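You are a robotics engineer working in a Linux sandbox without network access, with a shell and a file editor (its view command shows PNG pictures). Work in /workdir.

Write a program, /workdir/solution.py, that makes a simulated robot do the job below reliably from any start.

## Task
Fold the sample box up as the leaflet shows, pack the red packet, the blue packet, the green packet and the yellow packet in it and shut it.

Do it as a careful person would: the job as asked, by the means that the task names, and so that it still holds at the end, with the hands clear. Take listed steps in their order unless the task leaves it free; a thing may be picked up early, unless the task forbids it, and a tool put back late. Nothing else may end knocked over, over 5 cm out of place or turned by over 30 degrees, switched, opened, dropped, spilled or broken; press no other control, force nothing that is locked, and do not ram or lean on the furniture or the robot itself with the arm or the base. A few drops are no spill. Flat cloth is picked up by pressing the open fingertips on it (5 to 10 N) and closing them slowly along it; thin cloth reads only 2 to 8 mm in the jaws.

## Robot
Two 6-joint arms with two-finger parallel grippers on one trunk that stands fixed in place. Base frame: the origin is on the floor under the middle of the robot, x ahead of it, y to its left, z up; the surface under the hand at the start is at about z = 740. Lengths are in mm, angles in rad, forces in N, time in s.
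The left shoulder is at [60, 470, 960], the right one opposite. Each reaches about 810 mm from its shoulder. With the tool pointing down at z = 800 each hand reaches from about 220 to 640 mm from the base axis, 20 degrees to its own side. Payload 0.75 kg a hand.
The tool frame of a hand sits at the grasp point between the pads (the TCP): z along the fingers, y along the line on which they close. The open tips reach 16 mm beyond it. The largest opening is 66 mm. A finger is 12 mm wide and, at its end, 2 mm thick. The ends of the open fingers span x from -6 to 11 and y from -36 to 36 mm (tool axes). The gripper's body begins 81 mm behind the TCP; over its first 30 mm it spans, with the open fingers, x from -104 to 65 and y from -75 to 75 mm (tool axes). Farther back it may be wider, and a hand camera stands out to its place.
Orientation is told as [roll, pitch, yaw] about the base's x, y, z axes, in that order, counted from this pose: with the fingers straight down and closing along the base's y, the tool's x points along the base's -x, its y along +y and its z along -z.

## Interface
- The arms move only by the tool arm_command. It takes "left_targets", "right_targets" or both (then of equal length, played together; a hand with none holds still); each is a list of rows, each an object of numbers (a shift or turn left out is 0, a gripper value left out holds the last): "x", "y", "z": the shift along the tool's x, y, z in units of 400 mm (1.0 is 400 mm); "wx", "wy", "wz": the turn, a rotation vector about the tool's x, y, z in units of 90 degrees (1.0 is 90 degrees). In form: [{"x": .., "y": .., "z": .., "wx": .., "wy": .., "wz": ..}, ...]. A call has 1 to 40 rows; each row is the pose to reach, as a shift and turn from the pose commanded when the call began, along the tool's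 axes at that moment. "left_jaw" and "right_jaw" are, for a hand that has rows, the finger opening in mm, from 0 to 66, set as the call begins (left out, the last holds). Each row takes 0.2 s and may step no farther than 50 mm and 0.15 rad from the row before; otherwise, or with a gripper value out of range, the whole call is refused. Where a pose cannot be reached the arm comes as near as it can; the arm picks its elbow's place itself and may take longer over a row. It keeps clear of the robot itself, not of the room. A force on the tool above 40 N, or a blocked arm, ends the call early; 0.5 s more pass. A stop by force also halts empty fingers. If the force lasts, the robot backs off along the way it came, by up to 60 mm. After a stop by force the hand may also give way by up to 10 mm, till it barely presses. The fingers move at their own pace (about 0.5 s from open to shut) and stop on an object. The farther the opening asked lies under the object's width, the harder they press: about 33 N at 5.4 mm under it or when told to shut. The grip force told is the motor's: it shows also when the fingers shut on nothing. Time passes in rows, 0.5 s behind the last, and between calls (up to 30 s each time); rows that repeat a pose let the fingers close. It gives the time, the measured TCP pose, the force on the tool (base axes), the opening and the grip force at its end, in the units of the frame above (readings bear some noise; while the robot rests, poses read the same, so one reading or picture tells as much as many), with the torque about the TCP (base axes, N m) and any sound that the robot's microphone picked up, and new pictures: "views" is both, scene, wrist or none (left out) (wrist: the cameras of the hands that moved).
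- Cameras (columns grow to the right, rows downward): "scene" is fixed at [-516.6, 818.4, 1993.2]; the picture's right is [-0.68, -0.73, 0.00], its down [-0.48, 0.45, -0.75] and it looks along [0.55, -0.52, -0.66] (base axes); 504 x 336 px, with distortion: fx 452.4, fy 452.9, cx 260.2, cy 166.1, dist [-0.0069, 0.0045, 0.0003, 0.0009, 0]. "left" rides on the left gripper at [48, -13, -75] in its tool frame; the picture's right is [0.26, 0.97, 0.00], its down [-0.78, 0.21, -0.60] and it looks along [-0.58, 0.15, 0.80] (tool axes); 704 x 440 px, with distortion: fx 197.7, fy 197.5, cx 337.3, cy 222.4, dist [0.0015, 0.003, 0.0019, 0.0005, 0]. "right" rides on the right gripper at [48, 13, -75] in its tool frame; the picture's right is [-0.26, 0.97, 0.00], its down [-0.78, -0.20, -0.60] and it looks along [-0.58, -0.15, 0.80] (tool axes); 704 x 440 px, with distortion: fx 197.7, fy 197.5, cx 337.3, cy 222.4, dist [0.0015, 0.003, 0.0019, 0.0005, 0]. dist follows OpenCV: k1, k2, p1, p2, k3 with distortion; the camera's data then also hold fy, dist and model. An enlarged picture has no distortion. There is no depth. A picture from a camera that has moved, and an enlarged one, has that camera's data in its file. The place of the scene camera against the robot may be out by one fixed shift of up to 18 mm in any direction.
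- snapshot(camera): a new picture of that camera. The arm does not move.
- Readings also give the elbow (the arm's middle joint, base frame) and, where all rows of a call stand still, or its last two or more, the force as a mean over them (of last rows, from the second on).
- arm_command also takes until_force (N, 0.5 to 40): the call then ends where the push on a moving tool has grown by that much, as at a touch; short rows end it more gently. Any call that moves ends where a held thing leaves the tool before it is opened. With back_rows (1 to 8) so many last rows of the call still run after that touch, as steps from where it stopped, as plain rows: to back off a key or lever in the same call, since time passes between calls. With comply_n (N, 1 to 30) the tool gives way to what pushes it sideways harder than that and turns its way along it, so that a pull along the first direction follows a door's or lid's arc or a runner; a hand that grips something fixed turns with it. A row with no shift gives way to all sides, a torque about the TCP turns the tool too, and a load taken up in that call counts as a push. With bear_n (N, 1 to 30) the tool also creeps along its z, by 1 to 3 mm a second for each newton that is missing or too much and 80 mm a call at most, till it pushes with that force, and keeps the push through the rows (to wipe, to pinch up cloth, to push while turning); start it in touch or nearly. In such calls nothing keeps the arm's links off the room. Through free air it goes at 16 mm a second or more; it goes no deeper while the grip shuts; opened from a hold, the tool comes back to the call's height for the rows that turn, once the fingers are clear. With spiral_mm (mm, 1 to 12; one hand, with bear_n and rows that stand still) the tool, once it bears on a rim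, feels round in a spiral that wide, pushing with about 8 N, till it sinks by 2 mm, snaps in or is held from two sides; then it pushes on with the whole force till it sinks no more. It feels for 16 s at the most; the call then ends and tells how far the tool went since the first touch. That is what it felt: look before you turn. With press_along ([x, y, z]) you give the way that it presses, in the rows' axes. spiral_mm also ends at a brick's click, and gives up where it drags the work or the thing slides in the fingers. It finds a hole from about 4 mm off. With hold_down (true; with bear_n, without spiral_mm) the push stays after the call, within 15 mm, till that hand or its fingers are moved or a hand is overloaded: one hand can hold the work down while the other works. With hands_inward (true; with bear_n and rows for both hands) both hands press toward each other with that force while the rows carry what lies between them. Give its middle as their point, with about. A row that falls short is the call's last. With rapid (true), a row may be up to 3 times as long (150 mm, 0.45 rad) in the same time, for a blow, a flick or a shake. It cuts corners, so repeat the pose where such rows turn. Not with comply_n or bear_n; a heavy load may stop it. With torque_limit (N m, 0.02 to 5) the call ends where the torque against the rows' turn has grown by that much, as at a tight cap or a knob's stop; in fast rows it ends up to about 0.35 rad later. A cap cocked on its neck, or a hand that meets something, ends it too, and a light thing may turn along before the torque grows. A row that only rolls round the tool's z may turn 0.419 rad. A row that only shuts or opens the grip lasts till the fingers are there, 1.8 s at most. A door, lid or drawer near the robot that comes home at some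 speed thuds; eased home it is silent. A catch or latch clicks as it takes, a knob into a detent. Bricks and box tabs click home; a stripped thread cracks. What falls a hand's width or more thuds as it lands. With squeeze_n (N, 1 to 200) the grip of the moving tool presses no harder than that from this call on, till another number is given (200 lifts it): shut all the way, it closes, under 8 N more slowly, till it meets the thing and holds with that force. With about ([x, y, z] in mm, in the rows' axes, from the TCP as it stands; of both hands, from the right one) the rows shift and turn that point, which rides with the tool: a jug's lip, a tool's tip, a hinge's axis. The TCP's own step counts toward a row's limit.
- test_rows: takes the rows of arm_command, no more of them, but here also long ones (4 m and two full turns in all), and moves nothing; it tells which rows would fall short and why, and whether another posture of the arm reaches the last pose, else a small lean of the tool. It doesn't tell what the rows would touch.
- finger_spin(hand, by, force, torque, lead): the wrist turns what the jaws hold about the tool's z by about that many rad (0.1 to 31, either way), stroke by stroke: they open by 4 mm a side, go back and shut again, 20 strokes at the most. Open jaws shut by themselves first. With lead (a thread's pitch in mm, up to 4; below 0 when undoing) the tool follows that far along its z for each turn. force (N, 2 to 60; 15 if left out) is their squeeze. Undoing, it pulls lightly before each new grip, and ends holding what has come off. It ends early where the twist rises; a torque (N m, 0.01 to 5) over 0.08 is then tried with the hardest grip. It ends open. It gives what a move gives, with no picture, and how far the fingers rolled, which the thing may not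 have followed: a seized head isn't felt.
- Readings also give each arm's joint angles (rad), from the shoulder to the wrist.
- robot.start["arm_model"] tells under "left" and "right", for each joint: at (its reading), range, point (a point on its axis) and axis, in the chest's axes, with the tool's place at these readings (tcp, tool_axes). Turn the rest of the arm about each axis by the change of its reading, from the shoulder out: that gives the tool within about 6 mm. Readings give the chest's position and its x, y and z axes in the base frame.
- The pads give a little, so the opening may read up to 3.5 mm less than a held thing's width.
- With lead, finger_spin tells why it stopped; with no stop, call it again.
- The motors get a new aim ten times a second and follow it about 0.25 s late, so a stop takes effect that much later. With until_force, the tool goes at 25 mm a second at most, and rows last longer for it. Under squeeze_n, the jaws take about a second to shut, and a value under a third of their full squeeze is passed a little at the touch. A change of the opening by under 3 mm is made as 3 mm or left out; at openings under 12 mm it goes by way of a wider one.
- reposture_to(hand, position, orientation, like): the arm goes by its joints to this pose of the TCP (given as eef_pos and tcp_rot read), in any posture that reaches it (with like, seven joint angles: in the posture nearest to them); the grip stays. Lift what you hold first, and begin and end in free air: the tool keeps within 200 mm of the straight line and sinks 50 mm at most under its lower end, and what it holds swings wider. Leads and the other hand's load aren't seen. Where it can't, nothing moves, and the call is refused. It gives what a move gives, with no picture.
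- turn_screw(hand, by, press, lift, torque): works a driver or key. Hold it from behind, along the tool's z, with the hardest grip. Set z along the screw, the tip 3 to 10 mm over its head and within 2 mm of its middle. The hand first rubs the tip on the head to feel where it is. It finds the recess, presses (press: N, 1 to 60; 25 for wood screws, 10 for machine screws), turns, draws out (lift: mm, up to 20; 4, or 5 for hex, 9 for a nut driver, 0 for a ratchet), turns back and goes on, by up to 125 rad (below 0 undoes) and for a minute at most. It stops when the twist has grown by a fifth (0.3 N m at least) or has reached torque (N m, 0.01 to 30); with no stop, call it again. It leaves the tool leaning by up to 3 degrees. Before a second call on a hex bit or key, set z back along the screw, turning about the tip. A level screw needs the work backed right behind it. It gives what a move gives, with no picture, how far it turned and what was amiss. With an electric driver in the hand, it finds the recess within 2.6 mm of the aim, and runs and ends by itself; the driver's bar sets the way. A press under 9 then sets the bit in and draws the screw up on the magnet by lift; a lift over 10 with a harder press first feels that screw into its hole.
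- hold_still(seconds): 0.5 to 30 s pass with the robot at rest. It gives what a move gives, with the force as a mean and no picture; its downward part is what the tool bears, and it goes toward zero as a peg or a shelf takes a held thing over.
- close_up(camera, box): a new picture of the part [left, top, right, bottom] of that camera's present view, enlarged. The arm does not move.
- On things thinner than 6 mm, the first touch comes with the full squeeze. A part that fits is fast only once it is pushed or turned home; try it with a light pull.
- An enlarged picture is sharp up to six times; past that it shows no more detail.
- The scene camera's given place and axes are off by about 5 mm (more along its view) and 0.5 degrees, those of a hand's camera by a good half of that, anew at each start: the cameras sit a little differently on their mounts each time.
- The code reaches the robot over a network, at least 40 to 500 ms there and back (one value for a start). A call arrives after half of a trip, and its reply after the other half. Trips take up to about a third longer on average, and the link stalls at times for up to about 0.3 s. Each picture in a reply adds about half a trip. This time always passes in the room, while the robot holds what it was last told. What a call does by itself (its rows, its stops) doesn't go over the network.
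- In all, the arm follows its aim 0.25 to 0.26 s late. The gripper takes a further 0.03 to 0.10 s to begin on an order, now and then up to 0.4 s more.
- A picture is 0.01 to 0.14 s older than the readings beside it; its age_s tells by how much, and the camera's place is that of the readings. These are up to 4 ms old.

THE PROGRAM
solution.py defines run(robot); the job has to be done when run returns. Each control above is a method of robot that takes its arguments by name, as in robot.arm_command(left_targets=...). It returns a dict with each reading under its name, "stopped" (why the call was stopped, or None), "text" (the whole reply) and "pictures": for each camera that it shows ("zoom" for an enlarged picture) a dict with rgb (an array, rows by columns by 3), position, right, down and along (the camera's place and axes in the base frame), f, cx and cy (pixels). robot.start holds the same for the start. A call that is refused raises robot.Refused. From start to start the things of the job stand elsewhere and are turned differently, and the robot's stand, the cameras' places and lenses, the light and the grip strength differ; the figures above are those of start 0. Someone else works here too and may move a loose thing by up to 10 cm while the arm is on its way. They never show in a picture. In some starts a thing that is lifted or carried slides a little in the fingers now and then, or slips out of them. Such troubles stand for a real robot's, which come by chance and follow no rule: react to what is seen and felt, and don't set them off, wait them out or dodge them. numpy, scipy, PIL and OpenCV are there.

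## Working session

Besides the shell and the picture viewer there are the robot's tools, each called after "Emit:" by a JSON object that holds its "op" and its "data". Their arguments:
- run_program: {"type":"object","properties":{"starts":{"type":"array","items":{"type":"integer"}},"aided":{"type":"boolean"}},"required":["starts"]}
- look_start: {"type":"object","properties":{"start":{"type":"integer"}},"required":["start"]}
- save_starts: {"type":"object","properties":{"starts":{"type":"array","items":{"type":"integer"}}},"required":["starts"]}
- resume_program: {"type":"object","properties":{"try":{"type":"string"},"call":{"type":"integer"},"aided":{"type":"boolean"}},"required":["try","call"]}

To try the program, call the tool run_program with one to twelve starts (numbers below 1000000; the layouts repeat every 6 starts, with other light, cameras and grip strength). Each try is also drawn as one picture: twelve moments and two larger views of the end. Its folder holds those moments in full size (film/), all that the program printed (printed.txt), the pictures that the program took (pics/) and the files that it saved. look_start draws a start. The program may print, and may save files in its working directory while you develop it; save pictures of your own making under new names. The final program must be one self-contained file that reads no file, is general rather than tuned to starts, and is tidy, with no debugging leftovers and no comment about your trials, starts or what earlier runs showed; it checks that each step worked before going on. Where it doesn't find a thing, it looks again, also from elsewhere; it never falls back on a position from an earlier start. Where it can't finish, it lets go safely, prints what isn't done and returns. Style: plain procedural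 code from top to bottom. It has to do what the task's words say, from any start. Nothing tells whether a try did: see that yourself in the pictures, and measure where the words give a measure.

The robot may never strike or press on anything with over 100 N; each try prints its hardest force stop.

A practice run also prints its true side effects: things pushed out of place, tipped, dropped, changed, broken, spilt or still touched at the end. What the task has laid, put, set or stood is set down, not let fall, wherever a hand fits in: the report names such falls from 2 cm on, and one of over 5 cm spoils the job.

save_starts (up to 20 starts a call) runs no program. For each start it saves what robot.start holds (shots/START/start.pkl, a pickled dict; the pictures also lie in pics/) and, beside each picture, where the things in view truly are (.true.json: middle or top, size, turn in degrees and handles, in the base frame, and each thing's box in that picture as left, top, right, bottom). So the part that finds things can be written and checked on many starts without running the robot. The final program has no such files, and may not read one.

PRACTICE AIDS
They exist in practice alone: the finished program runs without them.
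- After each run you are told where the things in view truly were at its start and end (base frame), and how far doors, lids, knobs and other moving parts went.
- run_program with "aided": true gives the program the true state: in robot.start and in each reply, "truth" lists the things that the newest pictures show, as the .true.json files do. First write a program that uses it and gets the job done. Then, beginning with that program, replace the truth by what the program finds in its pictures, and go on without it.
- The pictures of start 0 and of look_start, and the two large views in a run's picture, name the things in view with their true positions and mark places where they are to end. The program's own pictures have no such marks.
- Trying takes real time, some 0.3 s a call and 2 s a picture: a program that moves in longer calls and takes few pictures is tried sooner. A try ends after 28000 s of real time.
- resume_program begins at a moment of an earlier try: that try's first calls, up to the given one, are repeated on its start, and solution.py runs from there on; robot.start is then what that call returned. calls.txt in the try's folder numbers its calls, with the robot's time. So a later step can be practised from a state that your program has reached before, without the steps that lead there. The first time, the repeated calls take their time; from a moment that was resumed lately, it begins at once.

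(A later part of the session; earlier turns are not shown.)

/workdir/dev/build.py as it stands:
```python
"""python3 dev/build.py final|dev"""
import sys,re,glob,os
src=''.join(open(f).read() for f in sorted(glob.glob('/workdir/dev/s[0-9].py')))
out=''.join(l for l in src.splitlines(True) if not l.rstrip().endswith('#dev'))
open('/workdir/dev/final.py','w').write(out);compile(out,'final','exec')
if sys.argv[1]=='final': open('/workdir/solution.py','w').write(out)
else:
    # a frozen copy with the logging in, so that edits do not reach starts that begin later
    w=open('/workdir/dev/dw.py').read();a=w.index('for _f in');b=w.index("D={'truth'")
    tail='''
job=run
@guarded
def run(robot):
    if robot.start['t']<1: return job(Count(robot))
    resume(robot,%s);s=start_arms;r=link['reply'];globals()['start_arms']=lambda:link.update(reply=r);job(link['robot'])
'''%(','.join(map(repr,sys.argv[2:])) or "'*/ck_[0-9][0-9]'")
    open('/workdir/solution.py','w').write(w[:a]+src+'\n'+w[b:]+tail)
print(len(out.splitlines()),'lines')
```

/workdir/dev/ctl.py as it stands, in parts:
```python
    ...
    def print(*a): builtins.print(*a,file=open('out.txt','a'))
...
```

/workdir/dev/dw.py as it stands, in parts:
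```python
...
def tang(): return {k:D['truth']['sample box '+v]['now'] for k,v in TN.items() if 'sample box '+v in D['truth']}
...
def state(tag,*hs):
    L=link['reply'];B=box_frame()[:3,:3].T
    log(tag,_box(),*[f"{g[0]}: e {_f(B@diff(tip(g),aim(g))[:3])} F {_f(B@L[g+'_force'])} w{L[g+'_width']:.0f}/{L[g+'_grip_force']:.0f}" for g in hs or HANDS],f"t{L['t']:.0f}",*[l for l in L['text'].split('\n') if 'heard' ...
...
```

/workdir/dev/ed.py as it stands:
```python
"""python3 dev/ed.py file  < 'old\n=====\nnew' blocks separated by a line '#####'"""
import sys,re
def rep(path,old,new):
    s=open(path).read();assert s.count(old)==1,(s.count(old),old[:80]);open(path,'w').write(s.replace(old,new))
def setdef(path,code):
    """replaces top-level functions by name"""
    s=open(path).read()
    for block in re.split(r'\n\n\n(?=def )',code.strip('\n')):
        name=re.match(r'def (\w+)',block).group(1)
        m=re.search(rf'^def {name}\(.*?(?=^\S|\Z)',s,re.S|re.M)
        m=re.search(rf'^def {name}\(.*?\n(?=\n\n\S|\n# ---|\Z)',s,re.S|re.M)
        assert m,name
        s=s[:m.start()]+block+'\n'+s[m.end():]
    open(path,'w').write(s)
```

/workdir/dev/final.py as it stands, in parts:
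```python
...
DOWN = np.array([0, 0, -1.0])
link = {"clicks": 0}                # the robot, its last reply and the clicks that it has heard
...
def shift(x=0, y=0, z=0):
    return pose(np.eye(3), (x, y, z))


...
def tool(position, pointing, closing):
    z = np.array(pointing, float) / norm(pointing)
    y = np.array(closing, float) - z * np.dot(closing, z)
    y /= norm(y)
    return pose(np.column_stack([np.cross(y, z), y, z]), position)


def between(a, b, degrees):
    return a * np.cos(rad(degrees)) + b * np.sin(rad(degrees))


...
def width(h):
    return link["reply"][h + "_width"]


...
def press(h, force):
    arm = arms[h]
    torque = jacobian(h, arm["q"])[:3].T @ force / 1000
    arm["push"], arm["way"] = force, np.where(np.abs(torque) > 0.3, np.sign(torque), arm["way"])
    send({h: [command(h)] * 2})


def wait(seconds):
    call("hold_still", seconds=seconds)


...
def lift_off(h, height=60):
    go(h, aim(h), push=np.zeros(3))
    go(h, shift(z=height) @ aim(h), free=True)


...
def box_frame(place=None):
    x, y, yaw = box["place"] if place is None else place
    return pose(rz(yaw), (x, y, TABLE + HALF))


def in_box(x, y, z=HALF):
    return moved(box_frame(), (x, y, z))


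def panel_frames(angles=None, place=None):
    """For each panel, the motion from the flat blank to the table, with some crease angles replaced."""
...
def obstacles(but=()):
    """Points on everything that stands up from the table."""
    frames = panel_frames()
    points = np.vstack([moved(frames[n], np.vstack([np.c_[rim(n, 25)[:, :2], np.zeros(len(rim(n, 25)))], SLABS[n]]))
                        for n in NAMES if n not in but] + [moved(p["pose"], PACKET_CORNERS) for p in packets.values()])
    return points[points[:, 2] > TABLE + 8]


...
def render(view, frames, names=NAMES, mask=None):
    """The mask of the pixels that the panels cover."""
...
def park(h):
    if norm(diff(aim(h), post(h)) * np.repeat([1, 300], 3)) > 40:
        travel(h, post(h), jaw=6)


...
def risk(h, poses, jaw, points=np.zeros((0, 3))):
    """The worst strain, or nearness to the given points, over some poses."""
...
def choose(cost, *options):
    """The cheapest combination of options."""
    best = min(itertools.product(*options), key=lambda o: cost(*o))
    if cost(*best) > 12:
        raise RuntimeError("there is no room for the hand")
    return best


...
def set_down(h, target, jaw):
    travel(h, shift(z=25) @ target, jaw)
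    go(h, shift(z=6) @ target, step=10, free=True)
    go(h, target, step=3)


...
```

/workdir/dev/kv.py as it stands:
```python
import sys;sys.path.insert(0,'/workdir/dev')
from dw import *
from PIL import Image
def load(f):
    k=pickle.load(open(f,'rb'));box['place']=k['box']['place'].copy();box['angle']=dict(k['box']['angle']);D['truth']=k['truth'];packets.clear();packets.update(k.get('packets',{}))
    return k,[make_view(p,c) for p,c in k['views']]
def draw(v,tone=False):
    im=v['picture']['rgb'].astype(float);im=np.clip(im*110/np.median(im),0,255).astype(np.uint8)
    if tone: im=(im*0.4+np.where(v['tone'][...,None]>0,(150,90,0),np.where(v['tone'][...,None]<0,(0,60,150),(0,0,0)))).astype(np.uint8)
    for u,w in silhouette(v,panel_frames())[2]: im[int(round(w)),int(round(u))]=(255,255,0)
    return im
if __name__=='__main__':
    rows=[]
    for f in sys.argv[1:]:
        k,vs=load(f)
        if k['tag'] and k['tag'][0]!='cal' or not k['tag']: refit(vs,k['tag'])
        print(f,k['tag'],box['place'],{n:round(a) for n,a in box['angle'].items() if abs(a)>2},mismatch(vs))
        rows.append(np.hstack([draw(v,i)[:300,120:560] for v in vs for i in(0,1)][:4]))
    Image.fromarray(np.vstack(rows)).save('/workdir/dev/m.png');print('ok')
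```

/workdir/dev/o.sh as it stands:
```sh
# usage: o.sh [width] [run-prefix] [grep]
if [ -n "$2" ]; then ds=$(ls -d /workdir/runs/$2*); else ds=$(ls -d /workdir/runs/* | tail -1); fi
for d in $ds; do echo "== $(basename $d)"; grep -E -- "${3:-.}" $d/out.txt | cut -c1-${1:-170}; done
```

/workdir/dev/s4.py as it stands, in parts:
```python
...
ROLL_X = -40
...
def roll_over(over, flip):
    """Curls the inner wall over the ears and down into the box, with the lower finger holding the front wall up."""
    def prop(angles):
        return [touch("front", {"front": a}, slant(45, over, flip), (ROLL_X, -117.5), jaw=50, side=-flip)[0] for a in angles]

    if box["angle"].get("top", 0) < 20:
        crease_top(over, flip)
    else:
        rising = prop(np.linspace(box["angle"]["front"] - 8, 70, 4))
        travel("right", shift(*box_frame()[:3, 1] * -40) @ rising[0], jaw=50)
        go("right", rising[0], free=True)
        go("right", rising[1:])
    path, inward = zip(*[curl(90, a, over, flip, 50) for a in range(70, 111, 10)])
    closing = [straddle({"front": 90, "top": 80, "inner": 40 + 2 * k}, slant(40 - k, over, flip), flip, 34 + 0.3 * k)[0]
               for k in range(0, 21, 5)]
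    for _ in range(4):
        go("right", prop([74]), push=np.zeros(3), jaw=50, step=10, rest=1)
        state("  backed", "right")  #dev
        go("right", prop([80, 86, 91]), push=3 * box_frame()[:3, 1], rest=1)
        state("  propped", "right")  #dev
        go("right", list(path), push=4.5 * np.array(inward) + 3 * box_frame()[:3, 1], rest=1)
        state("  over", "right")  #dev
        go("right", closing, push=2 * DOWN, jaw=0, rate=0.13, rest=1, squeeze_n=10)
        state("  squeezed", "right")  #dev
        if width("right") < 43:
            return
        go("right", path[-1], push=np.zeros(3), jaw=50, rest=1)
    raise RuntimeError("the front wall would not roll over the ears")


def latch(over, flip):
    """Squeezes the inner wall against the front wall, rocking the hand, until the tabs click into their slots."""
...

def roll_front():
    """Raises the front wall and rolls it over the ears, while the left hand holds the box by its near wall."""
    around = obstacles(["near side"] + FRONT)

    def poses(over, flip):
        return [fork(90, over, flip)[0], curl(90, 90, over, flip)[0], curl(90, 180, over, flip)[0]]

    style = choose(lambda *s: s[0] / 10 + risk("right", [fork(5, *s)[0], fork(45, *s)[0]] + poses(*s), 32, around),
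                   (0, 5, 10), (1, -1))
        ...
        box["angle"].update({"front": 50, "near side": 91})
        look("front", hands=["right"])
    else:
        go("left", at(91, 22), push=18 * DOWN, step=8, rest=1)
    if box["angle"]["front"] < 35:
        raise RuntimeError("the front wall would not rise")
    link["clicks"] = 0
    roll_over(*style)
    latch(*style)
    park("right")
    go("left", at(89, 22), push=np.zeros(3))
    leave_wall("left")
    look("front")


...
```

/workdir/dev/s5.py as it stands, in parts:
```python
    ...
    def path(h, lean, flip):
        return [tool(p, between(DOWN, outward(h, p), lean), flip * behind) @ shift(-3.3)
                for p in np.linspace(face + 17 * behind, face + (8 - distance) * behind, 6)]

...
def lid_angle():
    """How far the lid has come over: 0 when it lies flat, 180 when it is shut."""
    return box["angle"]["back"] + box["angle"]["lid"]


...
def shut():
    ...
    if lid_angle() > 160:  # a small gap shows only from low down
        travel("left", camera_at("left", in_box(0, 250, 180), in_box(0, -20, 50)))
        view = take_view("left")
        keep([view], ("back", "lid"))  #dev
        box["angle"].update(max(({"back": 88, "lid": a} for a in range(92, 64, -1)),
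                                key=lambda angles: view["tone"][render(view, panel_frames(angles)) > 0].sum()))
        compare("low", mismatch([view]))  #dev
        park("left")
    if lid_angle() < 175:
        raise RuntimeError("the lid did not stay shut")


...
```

Emit:
{"op": "run_program", "data": {"starts": [34,35,36,38,40,41], "aided": true}}

```text
start 34: the program ran to its end; ended at 1598 s after 674 calls; force stops 0; side effects: none; picture: runs/081_start34/film.png
truly, at the start (base frame, mm): sample box middle [369.0, 242.0, 741.0], turned 43.0 degrees; red packet middle [400.0, -16.0, 753.0], turned 22.0 degrees; sample box inside top [368.0, 243.0, 743.0], turned 43.0 degrees; blue packet middle [493.0, -61.0, 753.0], turned 70.0 degrees; green packet middle [516.0, 71.0, 753.0], turned 43.0 degrees; yellow packet middle [564.0, 16.0, 753.0], turned 44.0 degrees; leaflet middle [546.0, 482.0, 873.0], turned -43.0 degrees; sample box right side middle [462.0, 328.0, 741.0], turned to 0.0 degrees (shut 90.0, open 0.0); sample box left front ear middle [350.0, 77.0, 741.0], turned to -0.0 degrees (shut 90.0, open 0.0); sample box right back ear middle [390.0, 406.0, 741.0], turned to 0.0 degrees (shut 90.0, open 0.0); sample box right front ear middle [535.0, 249.0, 741.0], turned to -0.0 degrees (shut 90.0, open 0.0); sample box back wall middle [297.0, 320.0, 741.0], turned to -0.0 degrees (shut 90.0, open 0.0); sample box left side middle [276.0, 156.0, 741.0], turned to 0.0 degrees (shut 90.0, open 0.0); sample box front wall middle [442.0, 164.0, 741.0], turned to -0.0 degrees (shut 90.0, open 0.0); sample box wall top middle [461.0, 143.0, 741.0], turned to -0.0 degrees (shut 90.0, open 0.0); sample box right lid wing middle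 [311.0, 476.0, 741.0], turned to 0.0 degrees (shut 90.0, open 0.0)
truly, at the end (base frame, mm): sample box wall top middle [426.0, -103.0, 792.0], turned to 79.8 degrees (shut 90.0, open 0.0); sample box lid flap middle [424.0, -95.0, 773.0], turned to 87.8 degrees (shut 90.0, open 0.0); sample box front wall middle [427.0, -106.0, 767.0], turned to 89.5 degrees (shut 90.0, open 0.0); sample box inner wall middle [425.0, -99.0, 768.0], turned to 99.2 degrees (shut 90.0, open 0.0); sample box lid middle [401.0, -21.0, 793.0], turned to 91.8 degrees (shut 90.0, open 0.0); sample box left side middle [306.0, -58.0, 767.0], turned to 89.5 degrees (shut 90.0, open 0.0); sample box right side middle [501.0, 2.0, 767.0], turned to 89.5 degrees (shut 90.0, open 0.0); sample box back wall middle [379.0, 51.0, 767.0], turned to 87.4 degrees (shut 90.0, open 0.0); leaflet middle [546.0, 482.0, 873.0], turned -43.0 degrees
truly, parts that move: sample box right side turns from 90 (shut) to 0 (open) degrees: 0 at the start, -0.1 to 136.2 on the way, 89.5 at the end; sample box left front ear turns from 90 (shut) to 0 (open) degrees: -0 at the start, -3.8 to 145.8 on the way, 89.6 at the end; sample box right back ear turns from 90 (shut) to 0 (open) degrees: 0 at the start, -2.6 to 135.6 on the way, 89.4 at the end; sample box right front ear turns from 90 (shut) to 0 (open) degrees: -0 at the start, -2.5 to 139.8 on the way, 89.6 at the end; sample box back wall turns from 90 (shut) to 0 (open) degrees: -0 at the start, -1.4 to 90.1 on the way, 87.4 at the end; sample box left side turns from 90 (shut) to 0 (open) degrees: 0 at the start, 0 to 137.1 on the way, 89.5 at the end; sample box front wall turns from 90 (shut) to 0 (open) degrees: -0 at the start, -4.4 to 90.6 on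 the way, 89.5 at the end; sample box wall top turns from 90 (shut) to 0 (open) degrees: -0 at the start, -0.7 to 98.1 on the way, 79.8 at the end
The box is folded, packed and shut.

start 35: the program ran to its end; ended at 1468 s after 558 calls; force stops 0; side effects: none; picture: runs/081_start35/film.png
truly, at the start (base frame, mm): sample box middle [434.0, 31.0, 741.0], turned 5.0 degrees; red packet middle [390.0, -234.0, 753.0], turned 2.0 degrees; sample box inside top [434.0, 33.0, 743.0], turned 5.0 degrees; blue packet middle [394.0, -327.0, 753.0], turned -23.0 degrees; green packet middle [519.0, -279.0, 753.0], turned 6.0 degrees; yellow packet middle [525.0, -378.0, 753.0], turned 19.0 degrees; sample box left side middle [308.0, 20.0, 741.0], turned to 0.0 degrees (shut 90.0, open 0.0); sample box left front ear middle [317.0, -87.0, 741.0], turned to -0.0 degrees (shut 90.0, open 0.0); sample box left back ear middle [298.0, 126.0, 741.0], turned to 0.0 degrees (shut 90.0, open 0.0); sample box inner wall middle [448.0, -131.0, 741.0], turned to -0.0 degrees (shut 90.0, open 0.0); sample box front wall middle [443.0, -75.0, 741.0], turned to -0.0 degrees (shut 90.0, open 0.0); sample box back wall middle [424.0, 137.0, 741.0], turned to -0.0 degrees (shut 90.0, open 0.0); sample box wall top middle [446.0, -104.0, 741.0], turned to -0.0 degrees (shut 90.0, open 0.0); sample box left lid wing middle [299.0, 232.0, 741.0], turned to 0.0 degrees (shut 90.0, open 0.0); sample box lid middle [415.0, 239.0, 741.0], turned to 0.0 degrees (shut 90.0, open 0.0); sample box right side middle [560.0, 42.0, 741.0], turned to 0.0 degrees (shut 90.0, open 0.0)
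truly, at the end (base frame, mm): sample box wall top middle [426.0, -100.0, 792.0], turned to 80.1 degrees (shut 90.0, open 0.0); sample box lid flap middle [424.0, -92.0, 773.0], turned to 87.7 degrees (shut 90.0, open 0.0); sample box front wall middle [427.0, -103.0, 767.0], turned to 89.5 degrees (shut 90.0, open 0.0); sample box inner wall middle [425.0, -96.0, 768.0], turned to 98.9 degrees (shut 90.0, open 0.0); sample box lid middle [403.0, -17.0, 792.0], turned to 91.9 degrees (shut 90.0, open 0.0); sample box left side middle [307.0, -52.0, 767.0], turned to 89.5 degrees (shut 90.0, open 0.0); sample box right side middle [503.0, 4.0, 767.0], turned to 89.5 degrees (shut 90.0, open 0.0); sample box back wall middle [382.0, 55.0, 767.0], turned to 87.4 degrees (shut 90.0, open 0.0); leaflet middle [747.0, 8.0, 873.0], turned -90.0 degrees
truly, parts that move: sample box left side turns from 90 (shut) to 0 (open) degrees: 0 at the start, 0 to 137 on the way, 89.5 at the end; sample box left front ear turns from 90 (shut) to 0 (open) degrees: -0 at the start, -3.6 to 149.4 on the way, 89.6 at the end; sample box left back ear turns from 90 (shut) to 0 (open) degrees: 0 at the start, -3.7 to 142.8 on the way, 89.4 at the end; sample box inner wall turns from 90 (shut) to 0 (open) degrees: -0 at the start, -0 to 108.5 on the way, 98.9 at the end; sample box front wall turns from 90 (shut) to 0 (open) degrees: -0 at the start, -3.5 to 90.7 on the way, 89.5 at the end; sample box back wall turns from 90 (shut) to 0 (open) degrees: -0 at the start, -1.7 to 90.1 on the way, 87.4 at the end; sample box wall top turns from 90 (shut) to 0 (open) degrees: -0 at the start, -0.1 to 98.2 on the way, 80.1 at the end; sample box left lid wing turns from 90 (shut) to 0 (open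) degrees: 0 at the start, 0 to 145.7 on the way, 87.8 at the end
The box is folded, packed and shut.

start 36: the program ran to its end; ended at 1472 s after 593 calls; force stops 0; side effects: none; picture: runs/081_start36/film.png
truly, at the start (base frame, mm): sample box middle [478.0, 32.0, 741.0], turned -2.0 degrees; red packet middle [391.0, -224.0, 753.0], turned 9.0 degrees; sample box inside top [478.0, 34.0, 743.0], turned -2.0 degrees; blue packet middle [383.0, -301.0, 753.0], turned -2.0 degrees; green packet middle [496.0, -220.0, 753.0], turned 4.0 degrees; yellow packet middle [574.0, -291.0, 753.0], turned -6.0 degrees; sample box left side middle [351.0, 37.0, 741.0], turned to 0.0 degrees (shut 90.0, open 0.0); sample box left back ear middle [356.0, 143.0, 741.0], turned to 0.0 degrees (shut 90.0, open 0.0); sample box left front ear middle [347.0, -70.0, 741.0], turned to -0.0 degrees (shut 90.0, open 0.0); sample box inner wall middle [471.0, -131.0, 741.0], turned to -0.0 degrees (shut 90.0, open 0.0); sample box wall top middle [472.0, -103.0, 741.0], turned to -0.0 degrees (shut 90.0, open 0.0); sample box left lid wing middle [370.0, 248.0, 741.0], turned to 0.0 degrees (shut 90.0, open 0.0); sample box back wall middle [482.0, 139.0, 741.0], turned to -0.0 degrees (shut 90.0, open 0.0); sample box front wall middle [474.0, -75.0, 741.0], turned to -0.0 degrees (shut 90.0, open 0.0); sample box lid middle [486.0, 240.0, 741.0], turned to 0.0 degrees (shut 90.0, open 0.0); sample box right front ear middle [600.0, -80.0, 741.0], turned to -0.0 degrees (shut 90.0, open 0.0)
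truly, at the end (base frame, mm): sample box inside top [410.0, -27.0, 743.0], turned 15.0 degrees; sample box wall top middle [431.0, -105.0, 792.0], turned to 78.2 degrees (shut 90.0, open 0.0); sample box front wall middle [432.0, -108.0, 767.0], turned to 89.6 degrees (shut 90.0, open 0.0); sample box inner wall middle [430.0, -101.0, 768.0], turned to 100.8 degrees (shut 90.0, open 0.0); sample box lid middle [409.0, -23.0, 789.0], turned to 93.5 degrees (shut 90.0, open 0.0); sample box left side middle [313.0, -55.0, 767.0], turned to 89.6 degrees (shut 90.0, open 0.0); sample box right side middle [509.0, -2.0, 767.0], turned to 89.6 degrees (shut 90.0, open 0.0); sample box back wall middle [390.0, 51.0, 767.0], turned to 88.7 degrees (shut 90.0, open 0.0)
truly, parts that move: sample box left side turns from 90 (shut) to 0 (open) degrees: 0 at the start, 0 to 136.7 on the way, 89.6 at the end; sample box left back ear turns from 90 (shut) to 0 (open) degrees: 0 at the start, -3.2 to 141.6 on the way, 89.5 at the end; sample box left front ear turns from 90 (shut) to 0 (open) degrees: -0 at the start, -3.1 to 145.5 on the way, 89.6 at the end; sample box inner wall turns from 90 (shut) to 0 (open) degrees: -0 at the start, -0.3 to 109 on the way, 100.8 at the end; sample box wall top turns from 90 (shut) to 0 (open) degrees: -0 at the start, -0.8 to 79.4 on the way, 78.2 at the end; sample box left lid wing turns from 90 (shut) to 0 (open) degrees: 0 at the start, 0 to 144 on the way, 87.9 at the end; sample box back wall turns from 90 (shut) to 0 (open) degrees: -0 at the start, -2.1 to 90.5 on the way, 88.7 at the end; sample box front wall turns from 90 (shut) to 0 (open) degrees: -0 at the start, -4.5 to 90.5 on the way, 89.6 at the end
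The box is folded, packed and shut.

start 38: the program ran to its end; ended at 1367 s after 530 calls; force stops 0; side effects: none; picture: runs/081_start38/film.png
truly, at the start (base frame, mm): sample box middle [459.0, 32.0, 741.0], turned 0.0 degrees; red packet middle [394.0, -263.0, 753.0], turned 4.0 degrees; sample box inside top [459.0, 34.0, 743.0], turned 0.0 degrees; blue packet middle [415.0, -341.0, 753.0], turned -5.0 degrees; green packet middle [582.0, -241.0, 753.0], turned 7.0 degrees; yellow packet middle [524.0, -324.0, 753.0], turned 4.0 degrees; sample box left side middle [333.0, 32.0, 741.0], turned to 0.0 degrees (shut 90.0, open 0.0); sample box left front ear middle [333.0, -76.0, 741.0], turned to -0.0 degrees (shut 90.0, open 0.0); sample box left back ear middle [333.0, 138.0, 741.0], turned to 0.0 degrees (shut 90.0, open 0.0); sample box front wall middle [460.0, -75.0, 741.0], turned to -0.0 degrees (shut 90.0, open 0.0); sample box back wall middle [459.0, 139.0, 741.0], turned to -0.0 degrees (shut 90.0, open 0.0); sample box wall top middle [460.0, -103.0, 741.0], turned to -0.0 degrees (shut 90.0, open 0.0); sample box left lid wing middle [343.0, 243.0, 741.0], turned to 0.0 degrees (shut 90.0, open 0.0); sample box inner wall middle [460.0, -131.0, 741.0], turned to -0.0 degrees (shut 90.0, open 0.0); sample box lid middle [459.0, 240.0, 741.0], turned to 0.0 degrees (shut 90.0, open 0.0); sample box right side middle [586.0, 32.0, 741.0], turned to 0.0 degrees (shut 90.0, open 0.0)
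truly, at the end (base frame, mm): sample box wall top middle [430.0, -116.0, 792.0], turned to 80.6 degrees (shut 90.0, open 0.0); sample box lid flap middle [428.0, -108.0, 774.0], turned to 88.0 degrees (shut 90.0, open 0.0); sample box front wall middle [431.0, -119.0, 767.0], turned to 89.5 degrees (shut 90.0, open 0.0); sample box inner wall middle [429.0, -112.0, 768.0], turned to 98.5 degrees (shut 90.0, open 0.0); sample box lid middle [408.0, -33.0, 793.0], turned to 91.5 degrees (shut 90.0, open 0.0); sample box right lid wing middle [504.0, -12.0, 774.0], turned to 87.9 degrees (shut 90.0, open 0.0); sample box left side middle [312.0, -65.0, 767.0], turned to 89.6 degrees (shut 90.0, open 0.0); sample box right side middle [509.0, -14.0, 767.0], turned to 89.6 degrees (shut 90.0, open 0.0); sample box back wall middle [389.0, 40.0, 767.0], turned to 87.4 degrees (shut 90.0, open 0.0); leaflet middle [798.0, -71.0, 873.0], turned -98.0 degrees
truly, parts that move: sample box left side turns from 90 (shut) to 0 (open) degrees: 0 at the start, 0 to 136.9 on the way, 89.6 at the end; sample box left front ear turns from 90 (shut) to 0 (open) degrees: -0 at the start, -3.4 to 145.9 on the way, 89.6 at the end; sample box left back ear turns from 90 (shut) to 0 (open) degrees: 0 at the start, -3.5 to 144.7 on the way, 89.4 at the end; sample box front wall turns from 90 (shut) to 0 (open) degrees: -0 at the start, -4 to 90.8 on the way, 89.5 at the end; sample box back wall turns from 90 (shut) to 0 (open) degrees: -0 at the start, -2.1 to 89.5 on the way, 87.4 at the end; sample box wall top turns from 90 (shut) to 0 (open) degrees: -0 at the start, -0.7 to 98.2 on the way, 80.6 at the end; sample box left lid wing turns from 90 (shut) to 0 (open) degrees: 0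 at the start, 0 to 146.5 on the way, 87.9 at the end; sample box inner wall turns from 90 (shut) to 0 (open) degrees: -0 at the start, -0.1 to 109.6 on the way, 98.5 at the end
The box is folded, packed and shut.

start 40: the program ran to its end; ended at 2056 s after 829 calls; force stops 1, the hardest at 41 N; side effects: none; picture: runs/081_start40/film.png
truly, at the start (base frame, mm): sample box middle [369.0, 242.0, 741.0], turned 43.0 degrees; red packet middle [400.0, -16.0, 753.0], turned 22.0 degrees; sample box inside top [368.0, 243.0, 743.0], turned 43.0 degrees; blue packet middle [493.0, -61.0, 753.0], turned 70.0 degrees; green packet middle [516.0, 71.0, 753.0], turned 43.0 degrees; yellow packet middle [564.0, 16.0, 753.0], turned 44.0 degrees; sample box left front ear middle [350.0, 77.0, 741.0], turned to -0.0 degrees (shut 90.0, open 0.0); sample box left side middle [276.0, 156.0, 741.0], turned to 0.0 degrees (shut 90.0, open 0.0); sample box inner wall middle [480.0, 123.0, 741.0], turned to -0.0 degrees (shut 90.0, open 0.0); sample box wall top middle [461.0, 143.0, 741.0], turned to -0.0 degrees (shut 90.0, open 0.0); sample box front wall middle [442.0, 164.0, 741.0], turned to -0.0 degrees (shut 90.0, open 0.0); sample box back wall middle [297.0, 320.0, 741.0], turned to -0.0 degrees (shut 90.0, open 0.0); sample box left back ear middle [204.0, 234.0, 741.0], turned to 0.0 degrees (shut 90.0, open 0.0); sample box right side middle [462.0, 328.0, 741.0], turned to 0.0 degrees (shut 90.0, open 0.0); sample box right front ear middle [535.0, 250.0, 741.0], turned to -0.0 degrees (shut 90.0, open 0.0); sample box right back ear middle [390.0, 406.0, 741.0], turned to 0.0 degrees (shut 90.0, open 0.0)
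truly, at the end (base frame, mm): sample box wall top middle [435.0, -110.0, 792.0], turned to 80.8 degrees (shut 90.0, open 0.0); sample box lid flap middle [433.0, -102.0, 780.0], turned to 89.5 degrees (shut 90.0, open 0.0); sample box front wall middle [436.0, -113.0, 767.0], turned to 89.5 degrees (shut 90.0, open 0.0); sample box inner wall middle [434.0, -106.0, 768.0], turned to 98.3 degrees (shut 90.0, open 0.0); sample box lid middle [413.0, -27.0, 796.0], turned to 89.5 degrees (shut 90.0, open 0.0); sample box left lid wing middle [319.0, -56.0, 777.0], turned to 87.8 degrees (shut 90.0, open 0.0); sample box left side middle [316.0, -60.0, 767.0], turned to 89.6 degrees (shut 90.0, open 0.0); sample box right side middle [513.0, -8.0, 767.0], turned to 89.6 degrees (shut 90.0, open 0.0); leaflet middle [546.0, 482.0, 873.0], turned -43.0 degrees; sample box back wall middle [393.0, 46.0, 767.0], turned to 87.2 degrees (shut 90.0, open 0.0)
truly, parts that move: sample box left front ear turns from 90 (shut) to 0 (open) degrees: -0 at the start, -3.9 to 145.1 on the way, 89.6 at the end; sample box left side turns from 90 (shut) to 0 (open) degrees: 0 at the start, 0 to 137.2 on the way, 89.6 at the end; sample box inner wall turns from 90 (shut) to 0 (open) degrees: -0 at the start, -0 to 108.8 on the way, 98.3 at the end; sample box wall top turns from 90 (shut) to 0 (open) degrees: -0 at the start, -0.5 to 98.2 on the way, 80.8 at the end; sample box front wall turns from 90 (shut) to 0 (open) degrees: -0 at the start, -3.6 to 90.6 on the way, 89.5 at the end; sample box back wall turns from 90 (shut) to 0 (open) degrees: -0 at the start, -1.9 to 90.5 on the way, 87.2 at the end; sample box left back ear turns from 90 (shut) to 0 (open) degrees: 0 at the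 start, -4 to 140.5 on the way, 89.4 at the end; sample box right side turns from 90 (shut) to 0 (open) degrees: 0 at the start, 0 to 137.2 on the way, 89.6 at the end
lay_blank: stopped in row 5 (left hand): the force on the tool passed its limit at 41 N (the readings are from after the stop); the commanded pose is now the measured one
The box is folded, packed and shut.

start 41: the program ran to its end; ended at 1538 s after 624 calls; force stops 0; side effects: none; picture: runs/081_start41/film.png
truly, at the start (base frame, mm): sample box middle [434.0, 31.0, 741.0], turned 5.0 degrees; red packet middle [390.0, -234.0, 753.0], turned 2.0 degrees; sample box inside top [434.0, 33.0, 743.0], turned 5.0 degrees; blue packet middle [394.0, -327.0, 753.0], turned -23.0 degrees; green packet middle [519.0, -279.0, 753.0], turned 6.0 degrees; yellow packet middle [525.0, -378.0, 753.0], turned 19.0 degrees; sample box left side middle [308.0, 20.0, 741.0], turned to 0.0 degrees (shut 90.0, open 0.0); sample box left front ear middle [317.0, -87.0, 741.0], turned to -0.0 degrees (shut 90.0, open 0.0); sample box left back ear middle [298.0, 126.0, 741.0], turned to 0.0 degrees (shut 90.0, open 0.0); sample box front wall middle [443.0, -75.0, 741.0], turned to -0.0 degrees (shut 90.0, open 0.0); sample box back wall middle [424.0, 137.0, 741.0], turned to -0.0 degrees (shut 90.0, open 0.0); sample box wall top middle [446.0, -104.0, 741.0], turned to -0.0 degrees (shut 90.0, open 0.0); sample box inner wall middle [448.0, -131.0, 741.0], turned to -0.0 degrees (shut 90.0, open 0.0); sample box right side middle [560.0, 42.0, 741.0], turned to 0.0 degrees (shut 90.0, open 0.0); sample box left lid wing middle [299.0, 232.0, 741.0], turned to 0.0 degrees (shut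 90.0, open 0.0); sample box lid middle [415.0, 239.0, 741.0], turned to 0.0 degrees (shut 90.0, open 0.0)
truly, at the end (base frame, mm): sample box wall top middle [428.0, -100.0, 792.0], turned to 80.0 degrees (shut 90.0, open 0.0); sample box lid flap middle [426.0, -92.0, 774.0], turned to 88.0 degrees (shut 90.0, open 0.0); sample box front wall middle [429.0, -103.0, 767.0], turned to 89.5 degrees (shut 90.0, open 0.0); sample box inner wall middle [427.0, -96.0, 768.0], turned to 99.0 degrees (shut 90.0, open 0.0); sample box lid middle [405.0, -17.0, 793.0], turned to 91.5 degrees (shut 90.0, open 0.0); sample box left side middle [309.0, -52.0, 767.0], turned to 89.5 degrees (shut 90.0, open 0.0); sample box right side middle [505.0, 3.0, 767.0], turned to 89.5 degrees (shut 90.0, open 0.0); sample box back wall middle [384.0, 55.0, 767.0], turned to 87.4 degrees (shut 90.0, open 0.0); leaflet middle [747.0, 8.0, 873.0], turned -90.0 degrees
truly, parts that move: sample box left side turns from 90 (shut) to 0 (open) degrees: 0 at the start, 0 to 136.8 on the way, 89.5 at the end; sample box left front ear turns from 90 (shut) to 0 (open) degrees: -0 at the start, -3.3 to 144.4 on the way, 89.6 at the end; sample box left back ear turns from 90 (shut) to 0 (open) degrees: 0 at the start, -3.4 to 141.8 on the way, 89.4 at the end; sample box front wall turns from 90 (shut) to 0 (open) degrees: -0 at the start, -3.7 to 90.6 on the way, 89.5 at the end; sample box back wall turns from 90 (shut) to 0 (open) degrees: -0 at the start, -1.7 to 90.5 on the way, 87.4 at the end; sample box wall top turns from 90 (shut) to 0 (open) degrees: -0 at the start, -0.4 to 98.5 on the way, 80 at the end; sample box inner wall turns from 90 (shut) to 0 (open) degrees: -0 at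 the start, -0 to 107.8 on the way, 99 at the end; sample box right side turns from 90 (shut) to 0 (open) degrees: 0 at the start, 0 to 136.8 on the way, 89.5 at the end
The box is folded, packed and shut.
```

```bash
cd /workdir; sh dev/o.sh 130 081 'rolled|level|tipped|squeezed|creased|  over' | cut -c1-130 | sed 's/box [0-9,-]* //' | head -50; sh dev/o.sh 170 081_start40 '' | grep -B12 -A8 MISHAP
```

```text
== 081_start34
  creased fs=86 nfe=90 ffe=103 front=87 top=76 inner=13 r: e -5,8,3 F -4,-0,8 w61/3 t917
  over fs=90 nfe=93 ffe=96 top=91 inner=10 r: e 0,2,0 F -2,-3,5 w50/1 t922
  squeezed nfe=90 ffe=90 top=98 inner=59 r: e 3,1,3 F 1,-3,7 w23/8 t926
  rolled front=89 top=92 inner=69 r: e 4,4,8 F 6,6,-2 w18/26 t930
  level  r: e 5,3,10 F -6,-8,3 w18/25 t931
  rolled fs=89 top=78 inner=90 r: e 5,4,12 F 3,4,2 w14/32 t934
  level ffe=91 front=90 top=74 inner=94 r: e 5,4,12 F -6,-9,4 w14/32 t936
  rolled fs=88 ffe=90 front=90 top=68 inner=108 r: e 4,3,9 F 4,5,-0 w12/33 t939
  level front=90 top=70 inner=110 r: e 5,1,8 F -5,-9,3 w9/22 t941
  tipped top=79 inner=101 r: e 5,4,5 F -3,-7,11 w12/32 t943 heard: click, click
== 081_start35
  creased fs=86 nfe=90 ffe=105 front=89 top=75 inner=13 r: e -6,8,3 F -2,2,7 w61/3 t687
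  over fs=90 nfe=94 ffe=96 top=91 inner=9 r: e -2,3,2 F -2,-4,6 w50/1 t692
  squeezed nfe=90 ffe=90 top=98 inner=60 r: e -0,2,3 F -2,-2,6 w24/9 t698
  rolled fs=89 front=89 top=74 inner=96 r: e 3,3,7 F 4,6,-1 w14/27 t702
  level  r: e 2,4,8 F -6,-7,2 w13/24 t704
  rolled fs=88 top=68 inner=108 r: e 3,4,9 F 6,8,-1 w12/33 t707
  level front=90 top=77 inner=103 r: e 4,3,7 F -5,-9,2 w9/29 t709
  tipped top=80 inner=100 r: e 3,5,5 F -0,-3,10 w12/34 t712 heard: click, click
== 081_start36
  creased fs=86 ffe=102 front=87 top=78 inner=12 r: e -3,6,3 F -1,2,5 w61/2 t636
  over fs=87 top=70 inner=31 r: e 0,3,3 F -3,-5,7 w51/1 t642
  squeezed fs=88 ffe=90 front=89 top=74 inner=83 r: e 2,1,2 F -1,-5,6 w25/5 t644
  rolled ffe=90 front=90 top=67 inner=109 r: e 2,-0,1 F 5,7,-2 w13/22 t648
  level top=71 r: e 0,0,0 F -4,-5,-0 w8/18 t650
  tipped front=90 top=72 inner=108 r: e 0,2,-3 F -2,-3,5 w13/22 t653
  rolled front=90 inner=106 r: e 0,-0,-1 F 4,8,-0 w16/22 t656
  level front=90 top=75 inner=106 r: e 1,-2,-1 F -5,-8,-0 w9/22 t658
  tipped top=75 r: e -0,2,-4 F -3,-5,6 w13/22 t660
  rolled front=90 top=74 inner=104 r: e -1,-1,-1 F 2,4,-0 w16/22 t664
  level fs=89 front=90 top=76 r: e 1,-2,-2 F -5,-8,-0 w9/22 t665
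  tipped inner=103 r: e 0,2,-5 F -3,-4,10 w13/23 t668
  rolled front=90 r: e 0,-0,-1 F 4,6,-0 w16/22 t671
  level front=90 top=78 r: e 1,-2,-1 F -4,-8,-1 w9/22 t673
  tipped inner=102 r: e 0,2,-5 F 0,-2,10 w13/22 t675
  rolled front=90 r: e -0,-1,-0 F 4,7,-0 w16/22 t678
  level front=90 top=78 r: e 1,-2,-1 F -5,-8,-0 w9/22 t680
  tipped inner=102 r: e 0,2,-4 F -0,-3,13 w13/22 t683
  rolled front=90 top=78 r: e 1,-1,-1 F 4,5,0 w15/22 t686
  level front=90 top=79 r: e 1,-2,-1 F -5,-7,-1 w9/22 t688
  tipped  r: e 1,2,-4 F -0,-2,14 w13/22 t690
  rolled front=90 top=78 r: e -0,-1,-1 F 5,7,1 w16/22 t694
  level front=90 top=79 r: e 1,-2,-2 F -5,-7,-1 w9/22 t695
  tipped  r: e 1,2,-5 F 0,-3,16 w13/22 t698 heard: click, click
== 081_start38
  creased fs=86 nfe=90 ffe=101 front=86 top=78 inner=13 r: e -3,7,4 F -2,1,6 w61/2 t607
  over fs=90 nfe=97 ffe=98 top=88 inner=12 r: e 2,1,2 F -3,-5,7 w50/1 t612
  squeezed fs=91 nfe=92 ffe=92 top=98 inner=55 r: e 3,1,5 F -2,-3,6 w25/6 t614
  rolled nfe=90 ffe=90 front=89 top=95 inner=64 r: e 3,2,6 F 5,5,2 w20/23 t618
  confirm yellow at 509,-89,71 match 0.53 err 2.1,1.7,2.5 z753 age0 c121
  grip  box 369,242,43 r: e -1,1,-1 F -5,0,2 w46/6 t290
  carry  box 369,242,43 r: e 0,0,-2 F 0,-1,-4 w46/6 t292
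  carry  box 369,242,43 r: e 0,-1,2 F -8,-0,0 w46/6 t295
  carry  box 369,242,43 r: e -0,0,-0 F -1,-0,1 w46/6 t297
  carry  box 369,242,43 r: e -1,-0,1 F -7,1,4 w46/6 t298
  confirm yellow at 578,-120,-1 match 0.84 err 3.8,0.1,0.6 z753 age0 c132
=== STEP 2 lay it within reach
checkpoint 02 call 132 t302
  choose drag_blank ((40, 180), 5) 2.2
  choose drag_blank ((-75, -160), 30) 2.0
STOP stopped in row 5 (left hand): the force on the tool passed its limit at 41 N (the readings are from after the stop); the commanded pose is now the measured one []
MISHAP lay_blank stopped in row 5 (left hand): the force on the tool passed its limit at 41 N (the readings are from after the stop); the commanded pose is now the measur
  mishap  box 378,223,40 l: e 0,0,0 F 0,-3,0 w12/0 r: e 0,0,0 F -6,-1,1 w12/0 t322
look err -0.3,-0.5,-0.4  | 0.0 |  box 378,226,40 c149 t341 r227 cpu9
  choose drag_blank ((40, 180), 5) 1.8
  choose drag_blank ((-75, -160), 25) 1.3
dragged  box 422,128,24 l: e 2,4,-0 F -2,12,17 w12/0 r: e -1,-11,-1 F 5,4,10 w12/0 t364
look err 0.2,-0.4,0.2  | 0.0 |  box 422,128,24 c167 t380 r258 cpu9
=== STEP 3 fold up the far side
checkpoint 03 call 167 t380
```

```bash
cd /workdir && sh dev/o.sh 170 081_start40 '' | sed -n '/STEP 13/,$p' | sed 's/ t[0-9]*$//' | tail -18; sh dev/o.sh 120 081 'horn out|ease 22|^low| home 1[47]' | sed 's/ t[0-9]*$//'; sed -n '138,142p' runs/081_start40/calls.txt | cut -c1-200; ls runs/081_start40/film | head -20
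```

```text
 160 lid=69 tuck=100 box 408,-21,15 l: e -2,-1,-0 F -1,6,4 w0/16 r: e -9,4,-11 F 1,-1,9 w14/7
 164 lid=74 tuck=103 nw=87 fw=87 box 408,-21,15 l: e -2,-1,-3 F -1,4,4 w0/16 r: e -9,4,-11 F 2,-3,8 w14/7
 166 lid=77 tuck=104 box 408,-21,15 l: e -2,-1,-4 F -2,5,2 w0/16 r: e -9,4,-11 F 1,-1,9 w14/7
 168 back=90 lid=80 box 408,-21,15 l: e -2,0,-4 F -2,5,3 w0/16 r: e -9,4,-11 F 2,-1,10 w14/7
STOP stopped in row 4 (right hand): the held thing left the tool; the commanded pose is now the measured one []
 horn out back=87 lid=82 tuck=92 box 414,-33,15 l: e -3,-0,-6 F -1,3,0 w0/16 r: e 2,0,5 F 1,1,-3 w11/0
 home 4 back=89 lid=88 tuck=91 box 414,-33,15 l: e -3,-2,3 F -3,6,4 w0/16
 home 8 lid=91 tuck=89 box 414,-33,15 l: e -2,-2,-1 F -1,3,3 w0/16
 home 11 nbe=90 lid=93 tuck=87 nw=88 box 414,-32,15 l: e -2,-1,-4 F -1,1,3 w0/17
 home 14 lid=94 tuck=86 box 413,-32,15 l: e -3,0,-6 F -1,1,6 w0/17
 home 17  box 413,-32,15 l: e -3,0,-6 F -0,-1,9 w0/16
 ease 6 back=90 lid=92 tuck=88 box 414,-33,15 l: e -2,3,-6 F -3,8,6 w0/17
 ease 10 back=89 box 415,-34,15 l: e -0,2,-4 F -2,6,1 w0/16
 ease 14 back=87 lid=90 tuck=90 box 415,-34,15 l: e 2,-3,8 F -3,7,1 w0/16
 ease 22  box 415,-34,15 l: e 2,-3,7 F -2,6,1 w0/17
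look err 1.1,-0.8,-0.0 nbe-11 front-2 lid-4 tuck-3 nw-3 fw-2 | 0.0 |  box 415,-34,15 c826 t2045 r1534 cpu29
low err 1.1,-0.8,-0.0 nbe-10 fbe-8 front-2 tuck-3 nw-3 fw-2 | 0.01 | fbe=89 box 415,-34,15 c828 t2051 r1537 cpu29
DONE
== 081_start34
 horn out back=88 lid=80 tuck=94 box 403,-28,17 l: e -5,-1,-5 F -1,2,1 w0/6 r: e 1,2,5 F 6,1,-2 w11/0
 home 14 lid=93 tuck=87 box 403,-27,17 l: e -4,-1,-7 F 0,-1,4 w0/6
 ease 22  box 403,-28,17 l: e 2,-3,9 F -3,7,2 w0/6
low err 1.2,-0.9,0.1 nbe-8 fbe-8 top+2 | 0.01 | nbe=89 fbe=89 box 403,-28,17 c673 t1592 r1255 cpu26
== 081_start35
 horn out back=88 lid=80 tuck=94 box 405,-24,16 l: e -3,-0,-4 F -2,5,0 w0/0 r: e 0,0,2 F -2,-1,0 w11/0
 home 14 lid=92 tuck=88 box 405,-24,16 l: e -3,-1,-6 F -0,0,6 w0/0
 ease 22  box 405,-24,16 l: e 3,-3,9 F -2,6,1 w0/0
low err 0.4,-1.3,-0.1 nbe-8 fbe-6 top+2 tuck-2 | 0.0 | nbe=89 fbe=89 box 405,-24,16 c557 t1462 r1192 cpu21
== 081_start36
 horn out back=88 lid=79 tuck=94 box 412,-29,15 l: e -4,-2,-2 F -0,2,1 w0/17 r: e -0,-0,1 F 1,1,-2 w11/0
 home 14 lid=94 tuck=86 box 411,-29,15 l: e -4,-0,-7 F -0,-0,5 w0/17
 ease 22  box 411,-29,15 l: e 2,-4,10 F -1,6,2 w0/17
low err -0.3,0.4,0.4 nbe-8 top+4 inner-3 nw-2 | 0.0 | nbe=90 box 411,-29,15 c592 t1466 r1214 cpu21
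== 081_start38
 horn out back=86 lid=80 tuck=92 box 410,-41,15 l: e -4,-4,-1 F -0,-1,1 w0/3 r: e 1,0,2 F -0,-0,-4 w10/0
 home 14 lid=94 tuck=86 nw=88 box 410,-39,15 l: e -4,-1,-6 F -0,-0,5 w0/2
 ease 22 fw=88 box 410,-40,15 l: e 2,-3,9 F -2,6,1 w0/2
low err -0.1,-0.5,-0.5 nbe-8 fbe-9 tuck-2 | 0.0 | nbe=89 fbe=89 box 410,-40,15 c529 t1361 r1108 cpu20
== 081_start40
 horn out back=87 lid=82 tuck=92 box 414,-33,15 l: e -3,-0,-6 F -1,3,0 w0/16 r: e 2,0,5 F 1,1,-3 w11/0
 home 14 lid=94 tuck=86 box 413,-32,15 l: e -3,0,-6 F -1,1,6 w0/17
 home 17  box 413,-32,15 l: e -3,0,-6 F -0,-1,9 w0/16
 ease 22  box 415,-34,15 l: e 2,-3,7 F -2,6,1 w0/17
low err 1.1,-0.8,-0.0 nbe-10 fbe-8 front-2 tuck-3 nw-3 fw-2 | 0.01 | fbe=89 box 415,-34,15 c828 t2051 r1537 cpu29
== 081_start41
 horn out back=89 tuck=95 box 407,-24,16 l: e -5,-1,-4 F -1,3,1 w0/2 r: e 1,0,5 F 2,2,-2 w11/0
 home 14 nbe=90 lid=92 tuck=88 box 407,-24,16 l: e -2,-0,-7 F 1,-1,5 w0/1
 ease 22 fs=90 box 407,-24,16 l: e 2,-3,9 F -2,6,1 w0/2
low err -1.0,-1.0,-0.2 nbe-9 fbe-7 top+2 tuck-2 | 0.0 | fbe=89 box 407,-24,16 c623 t1532 r1241 cpu22
138 319.1 s arm_command
139 320.1 s arm_command
140 321.0 s arm_command
141 322.5 s arm_command
142 323.6 s arm_command
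00_0s.png
01_59s.png
02_110s.png
03_185s.png
04_301s.png
05_472s.png
06_668s.png
07_927s.png
08_1139s.png
09_1423s.png
10_1667s.png
11_2056s.png
```

```bash
cd /workdir && cat > dev/t1.py <<'E'
import sys;sys.path.insert(0,'/workdir/dev')
from kv import *
for f in ['081_start40/k0828','081_start34/k0673','081_start35/k0557','081_start36/k0592','081_start38/k0529','081_start41/k0623']:
    k,vs=load('/workdir/runs/'+f+'.pkl');t=tang();v=vs[-1]
    s=[v["tone"][render(v, panel_frames({"back": 88, "lid": a})) > 0].sum() for a in range(92,84,-1)]
    print(f,'true',t['back'],t['lid'],np.array(s-max(s),int))
E
python3 dev/t1.py
python3 - <<'E'
import sys;sys.path.insert(0,'/workdir/dev')
from ed import *
rep('/workdir/dev/s4.py','''        if width("right") < 43:
            return
''','''        if width("right") < 43:
            return wait(8)
''')
rep('/workdir/dev/s4.py','''def roll_front():''','''def seat_tabs():
    """Presses the top of the rolled wall down square with the ends of the fingers."""
    def stance(over, flip):
        across_box = box_frame()[:3, 0]
        return tool(in_box(ROLL_X, -77.5, 52), between(DOWN, across_box, over), flip * across_box) @ shift(-3.3)

    around = obstacles()
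    set_down("right", stance(*choose(lambda over, flip: abs(over) / 10 + risk("right", [stance(over, flip)], 0, around),
                                     (0, -10, 10, 20), (1, -1))), 0)
    state("  on top", "right")  #dev
    press("right", 10 * DOWN)  #dev
    state("  10", "right")  #dev
    press("right", 18 * DOWN)
    wait(6)
    state("  seated", "right")  #dev
    lift_off("right")
    state("  off", "right")  #dev


def roll_front():''')
rep('/workdir/dev/s4.py','''    latch(*style)
    park("right")''','''    latch(*style)
    if link["clicks"] >= 2:
        seat_tabs()
    park("right")''')
E
```

```text
081_start40/k0828 true 87.2 89.5 [ -55  -55   -9    0  -47 -154 -237 -359]
081_start34/k0673 true 87.4 91.8 [   0    0   -1 -131 -257 -358 -501 -630]
081_start35/k0557 true 87.4 91.9 [    0     0   -61  -299  -565  -823 -1094 -1397]
081_start36/k0592 true 88.7 93.5 [    0     0    -2  -262  -426  -736 -1062 -1252]
081_start38/k0529 true 87.4 91.5 [    0     0   -59  -273  -506  -776 -1054 -1345]
081_start41/k0623 true 87.4 91.5 [    0     0    -3  -262  -560  -731 -1051 -1387]
```

```bash
cd /workdir && python3 - <<'E'
import sys;sys.path.insert(0,'/workdir/dev')
from ed import *
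rep('/workdir/dev/s5.py','if lid_angle() < 175:','if lid_angle() < 178:')
E
for d in runs/066* runs/070* runs/071* runs/080* runs/081*; do echo "$(basename $d) grips $(grep -c '^  grip.* w4[0-9]/' $d/out.txt) carry-lost $(grep '^  carry' $d/out.txt | grep -vc ' w4[2-9]/') lowmatch $(grep -E 'confirm' $d/out.txt | grep -cE 'match 0\.[0-4]') z $(grep -oE ' z[0-9]+ age' $d/out.txt | sort | uniq -c | tr -d '\n' | sed 's/ age//g; s/  */ /g') wide $(grep -c 'search wide' $d/out.txt)"; done; python3 dev/build.py dev
```

```text
066_start14 grips 0 carry-lost 0 lowmatch 0 z  4 z753 wide 1
066_start16 grips 5 carry-lost 0 lowmatch 0 z  22 z753 wide 0
066_start17 grips 4 carry-lost 0 lowmatch 0 z  14 z753 5 z756 wide 0
070_start20 grips 0 carry-lost 0 lowmatch 0 z  4 z753 wide 2
070_start21 grips 4 carry-lost 0 lowmatch 0 z  14 z753 5 z756 wide 0
070_start22 grips 2 carry-lost 0 lowmatch 0 z  20 z753 wide 0
071_start24 grips 4 carry-lost 0 lowmatch 0 z  12 z753 4 z756 wide 0
071_start26 grips 4 carry-lost 0 lowmatch 0 z  12 z753 4 z756 wide 4
071_start28 grips 8 carry-lost 0 lowmatch 0 z  22 z753 4 z756 wide 0
080_start31 grips 6 carry-lost 0 lowmatch 1 z  21 z753 4 z756 wide 0
080_start32 grips 4 carry-lost 0 lowmatch 0 z  12 z753 4 z756 wide 0
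080_start33 grips 4 carry-lost 0 lowmatch 0 z  12 z753 4 z756 wide 0
081_start34 grips 8 carry-lost 0 lowmatch 0 z  22 z753 4 z756 wide 0
081_start35 grips 4 carry-lost 0 lowmatch 0 z  12 z753 4 z756 wide 0
081_start36 grips 4 carry-lost 0 lowmatch 0 z  12 z753 4 z756 wide 0
081_start38 grips 4 carry-lost 0 lowmatch 0 z  12 z753 4 z756 wide 0
081_start40 grips 8 carry-lost 0 lowmatch 0 z  22 z753 5 z756 wide 0
081_start41 grips 4 carry-lost 0 lowmatch 0 z  12 z753 4 z756 wide 0
1709 lines
```

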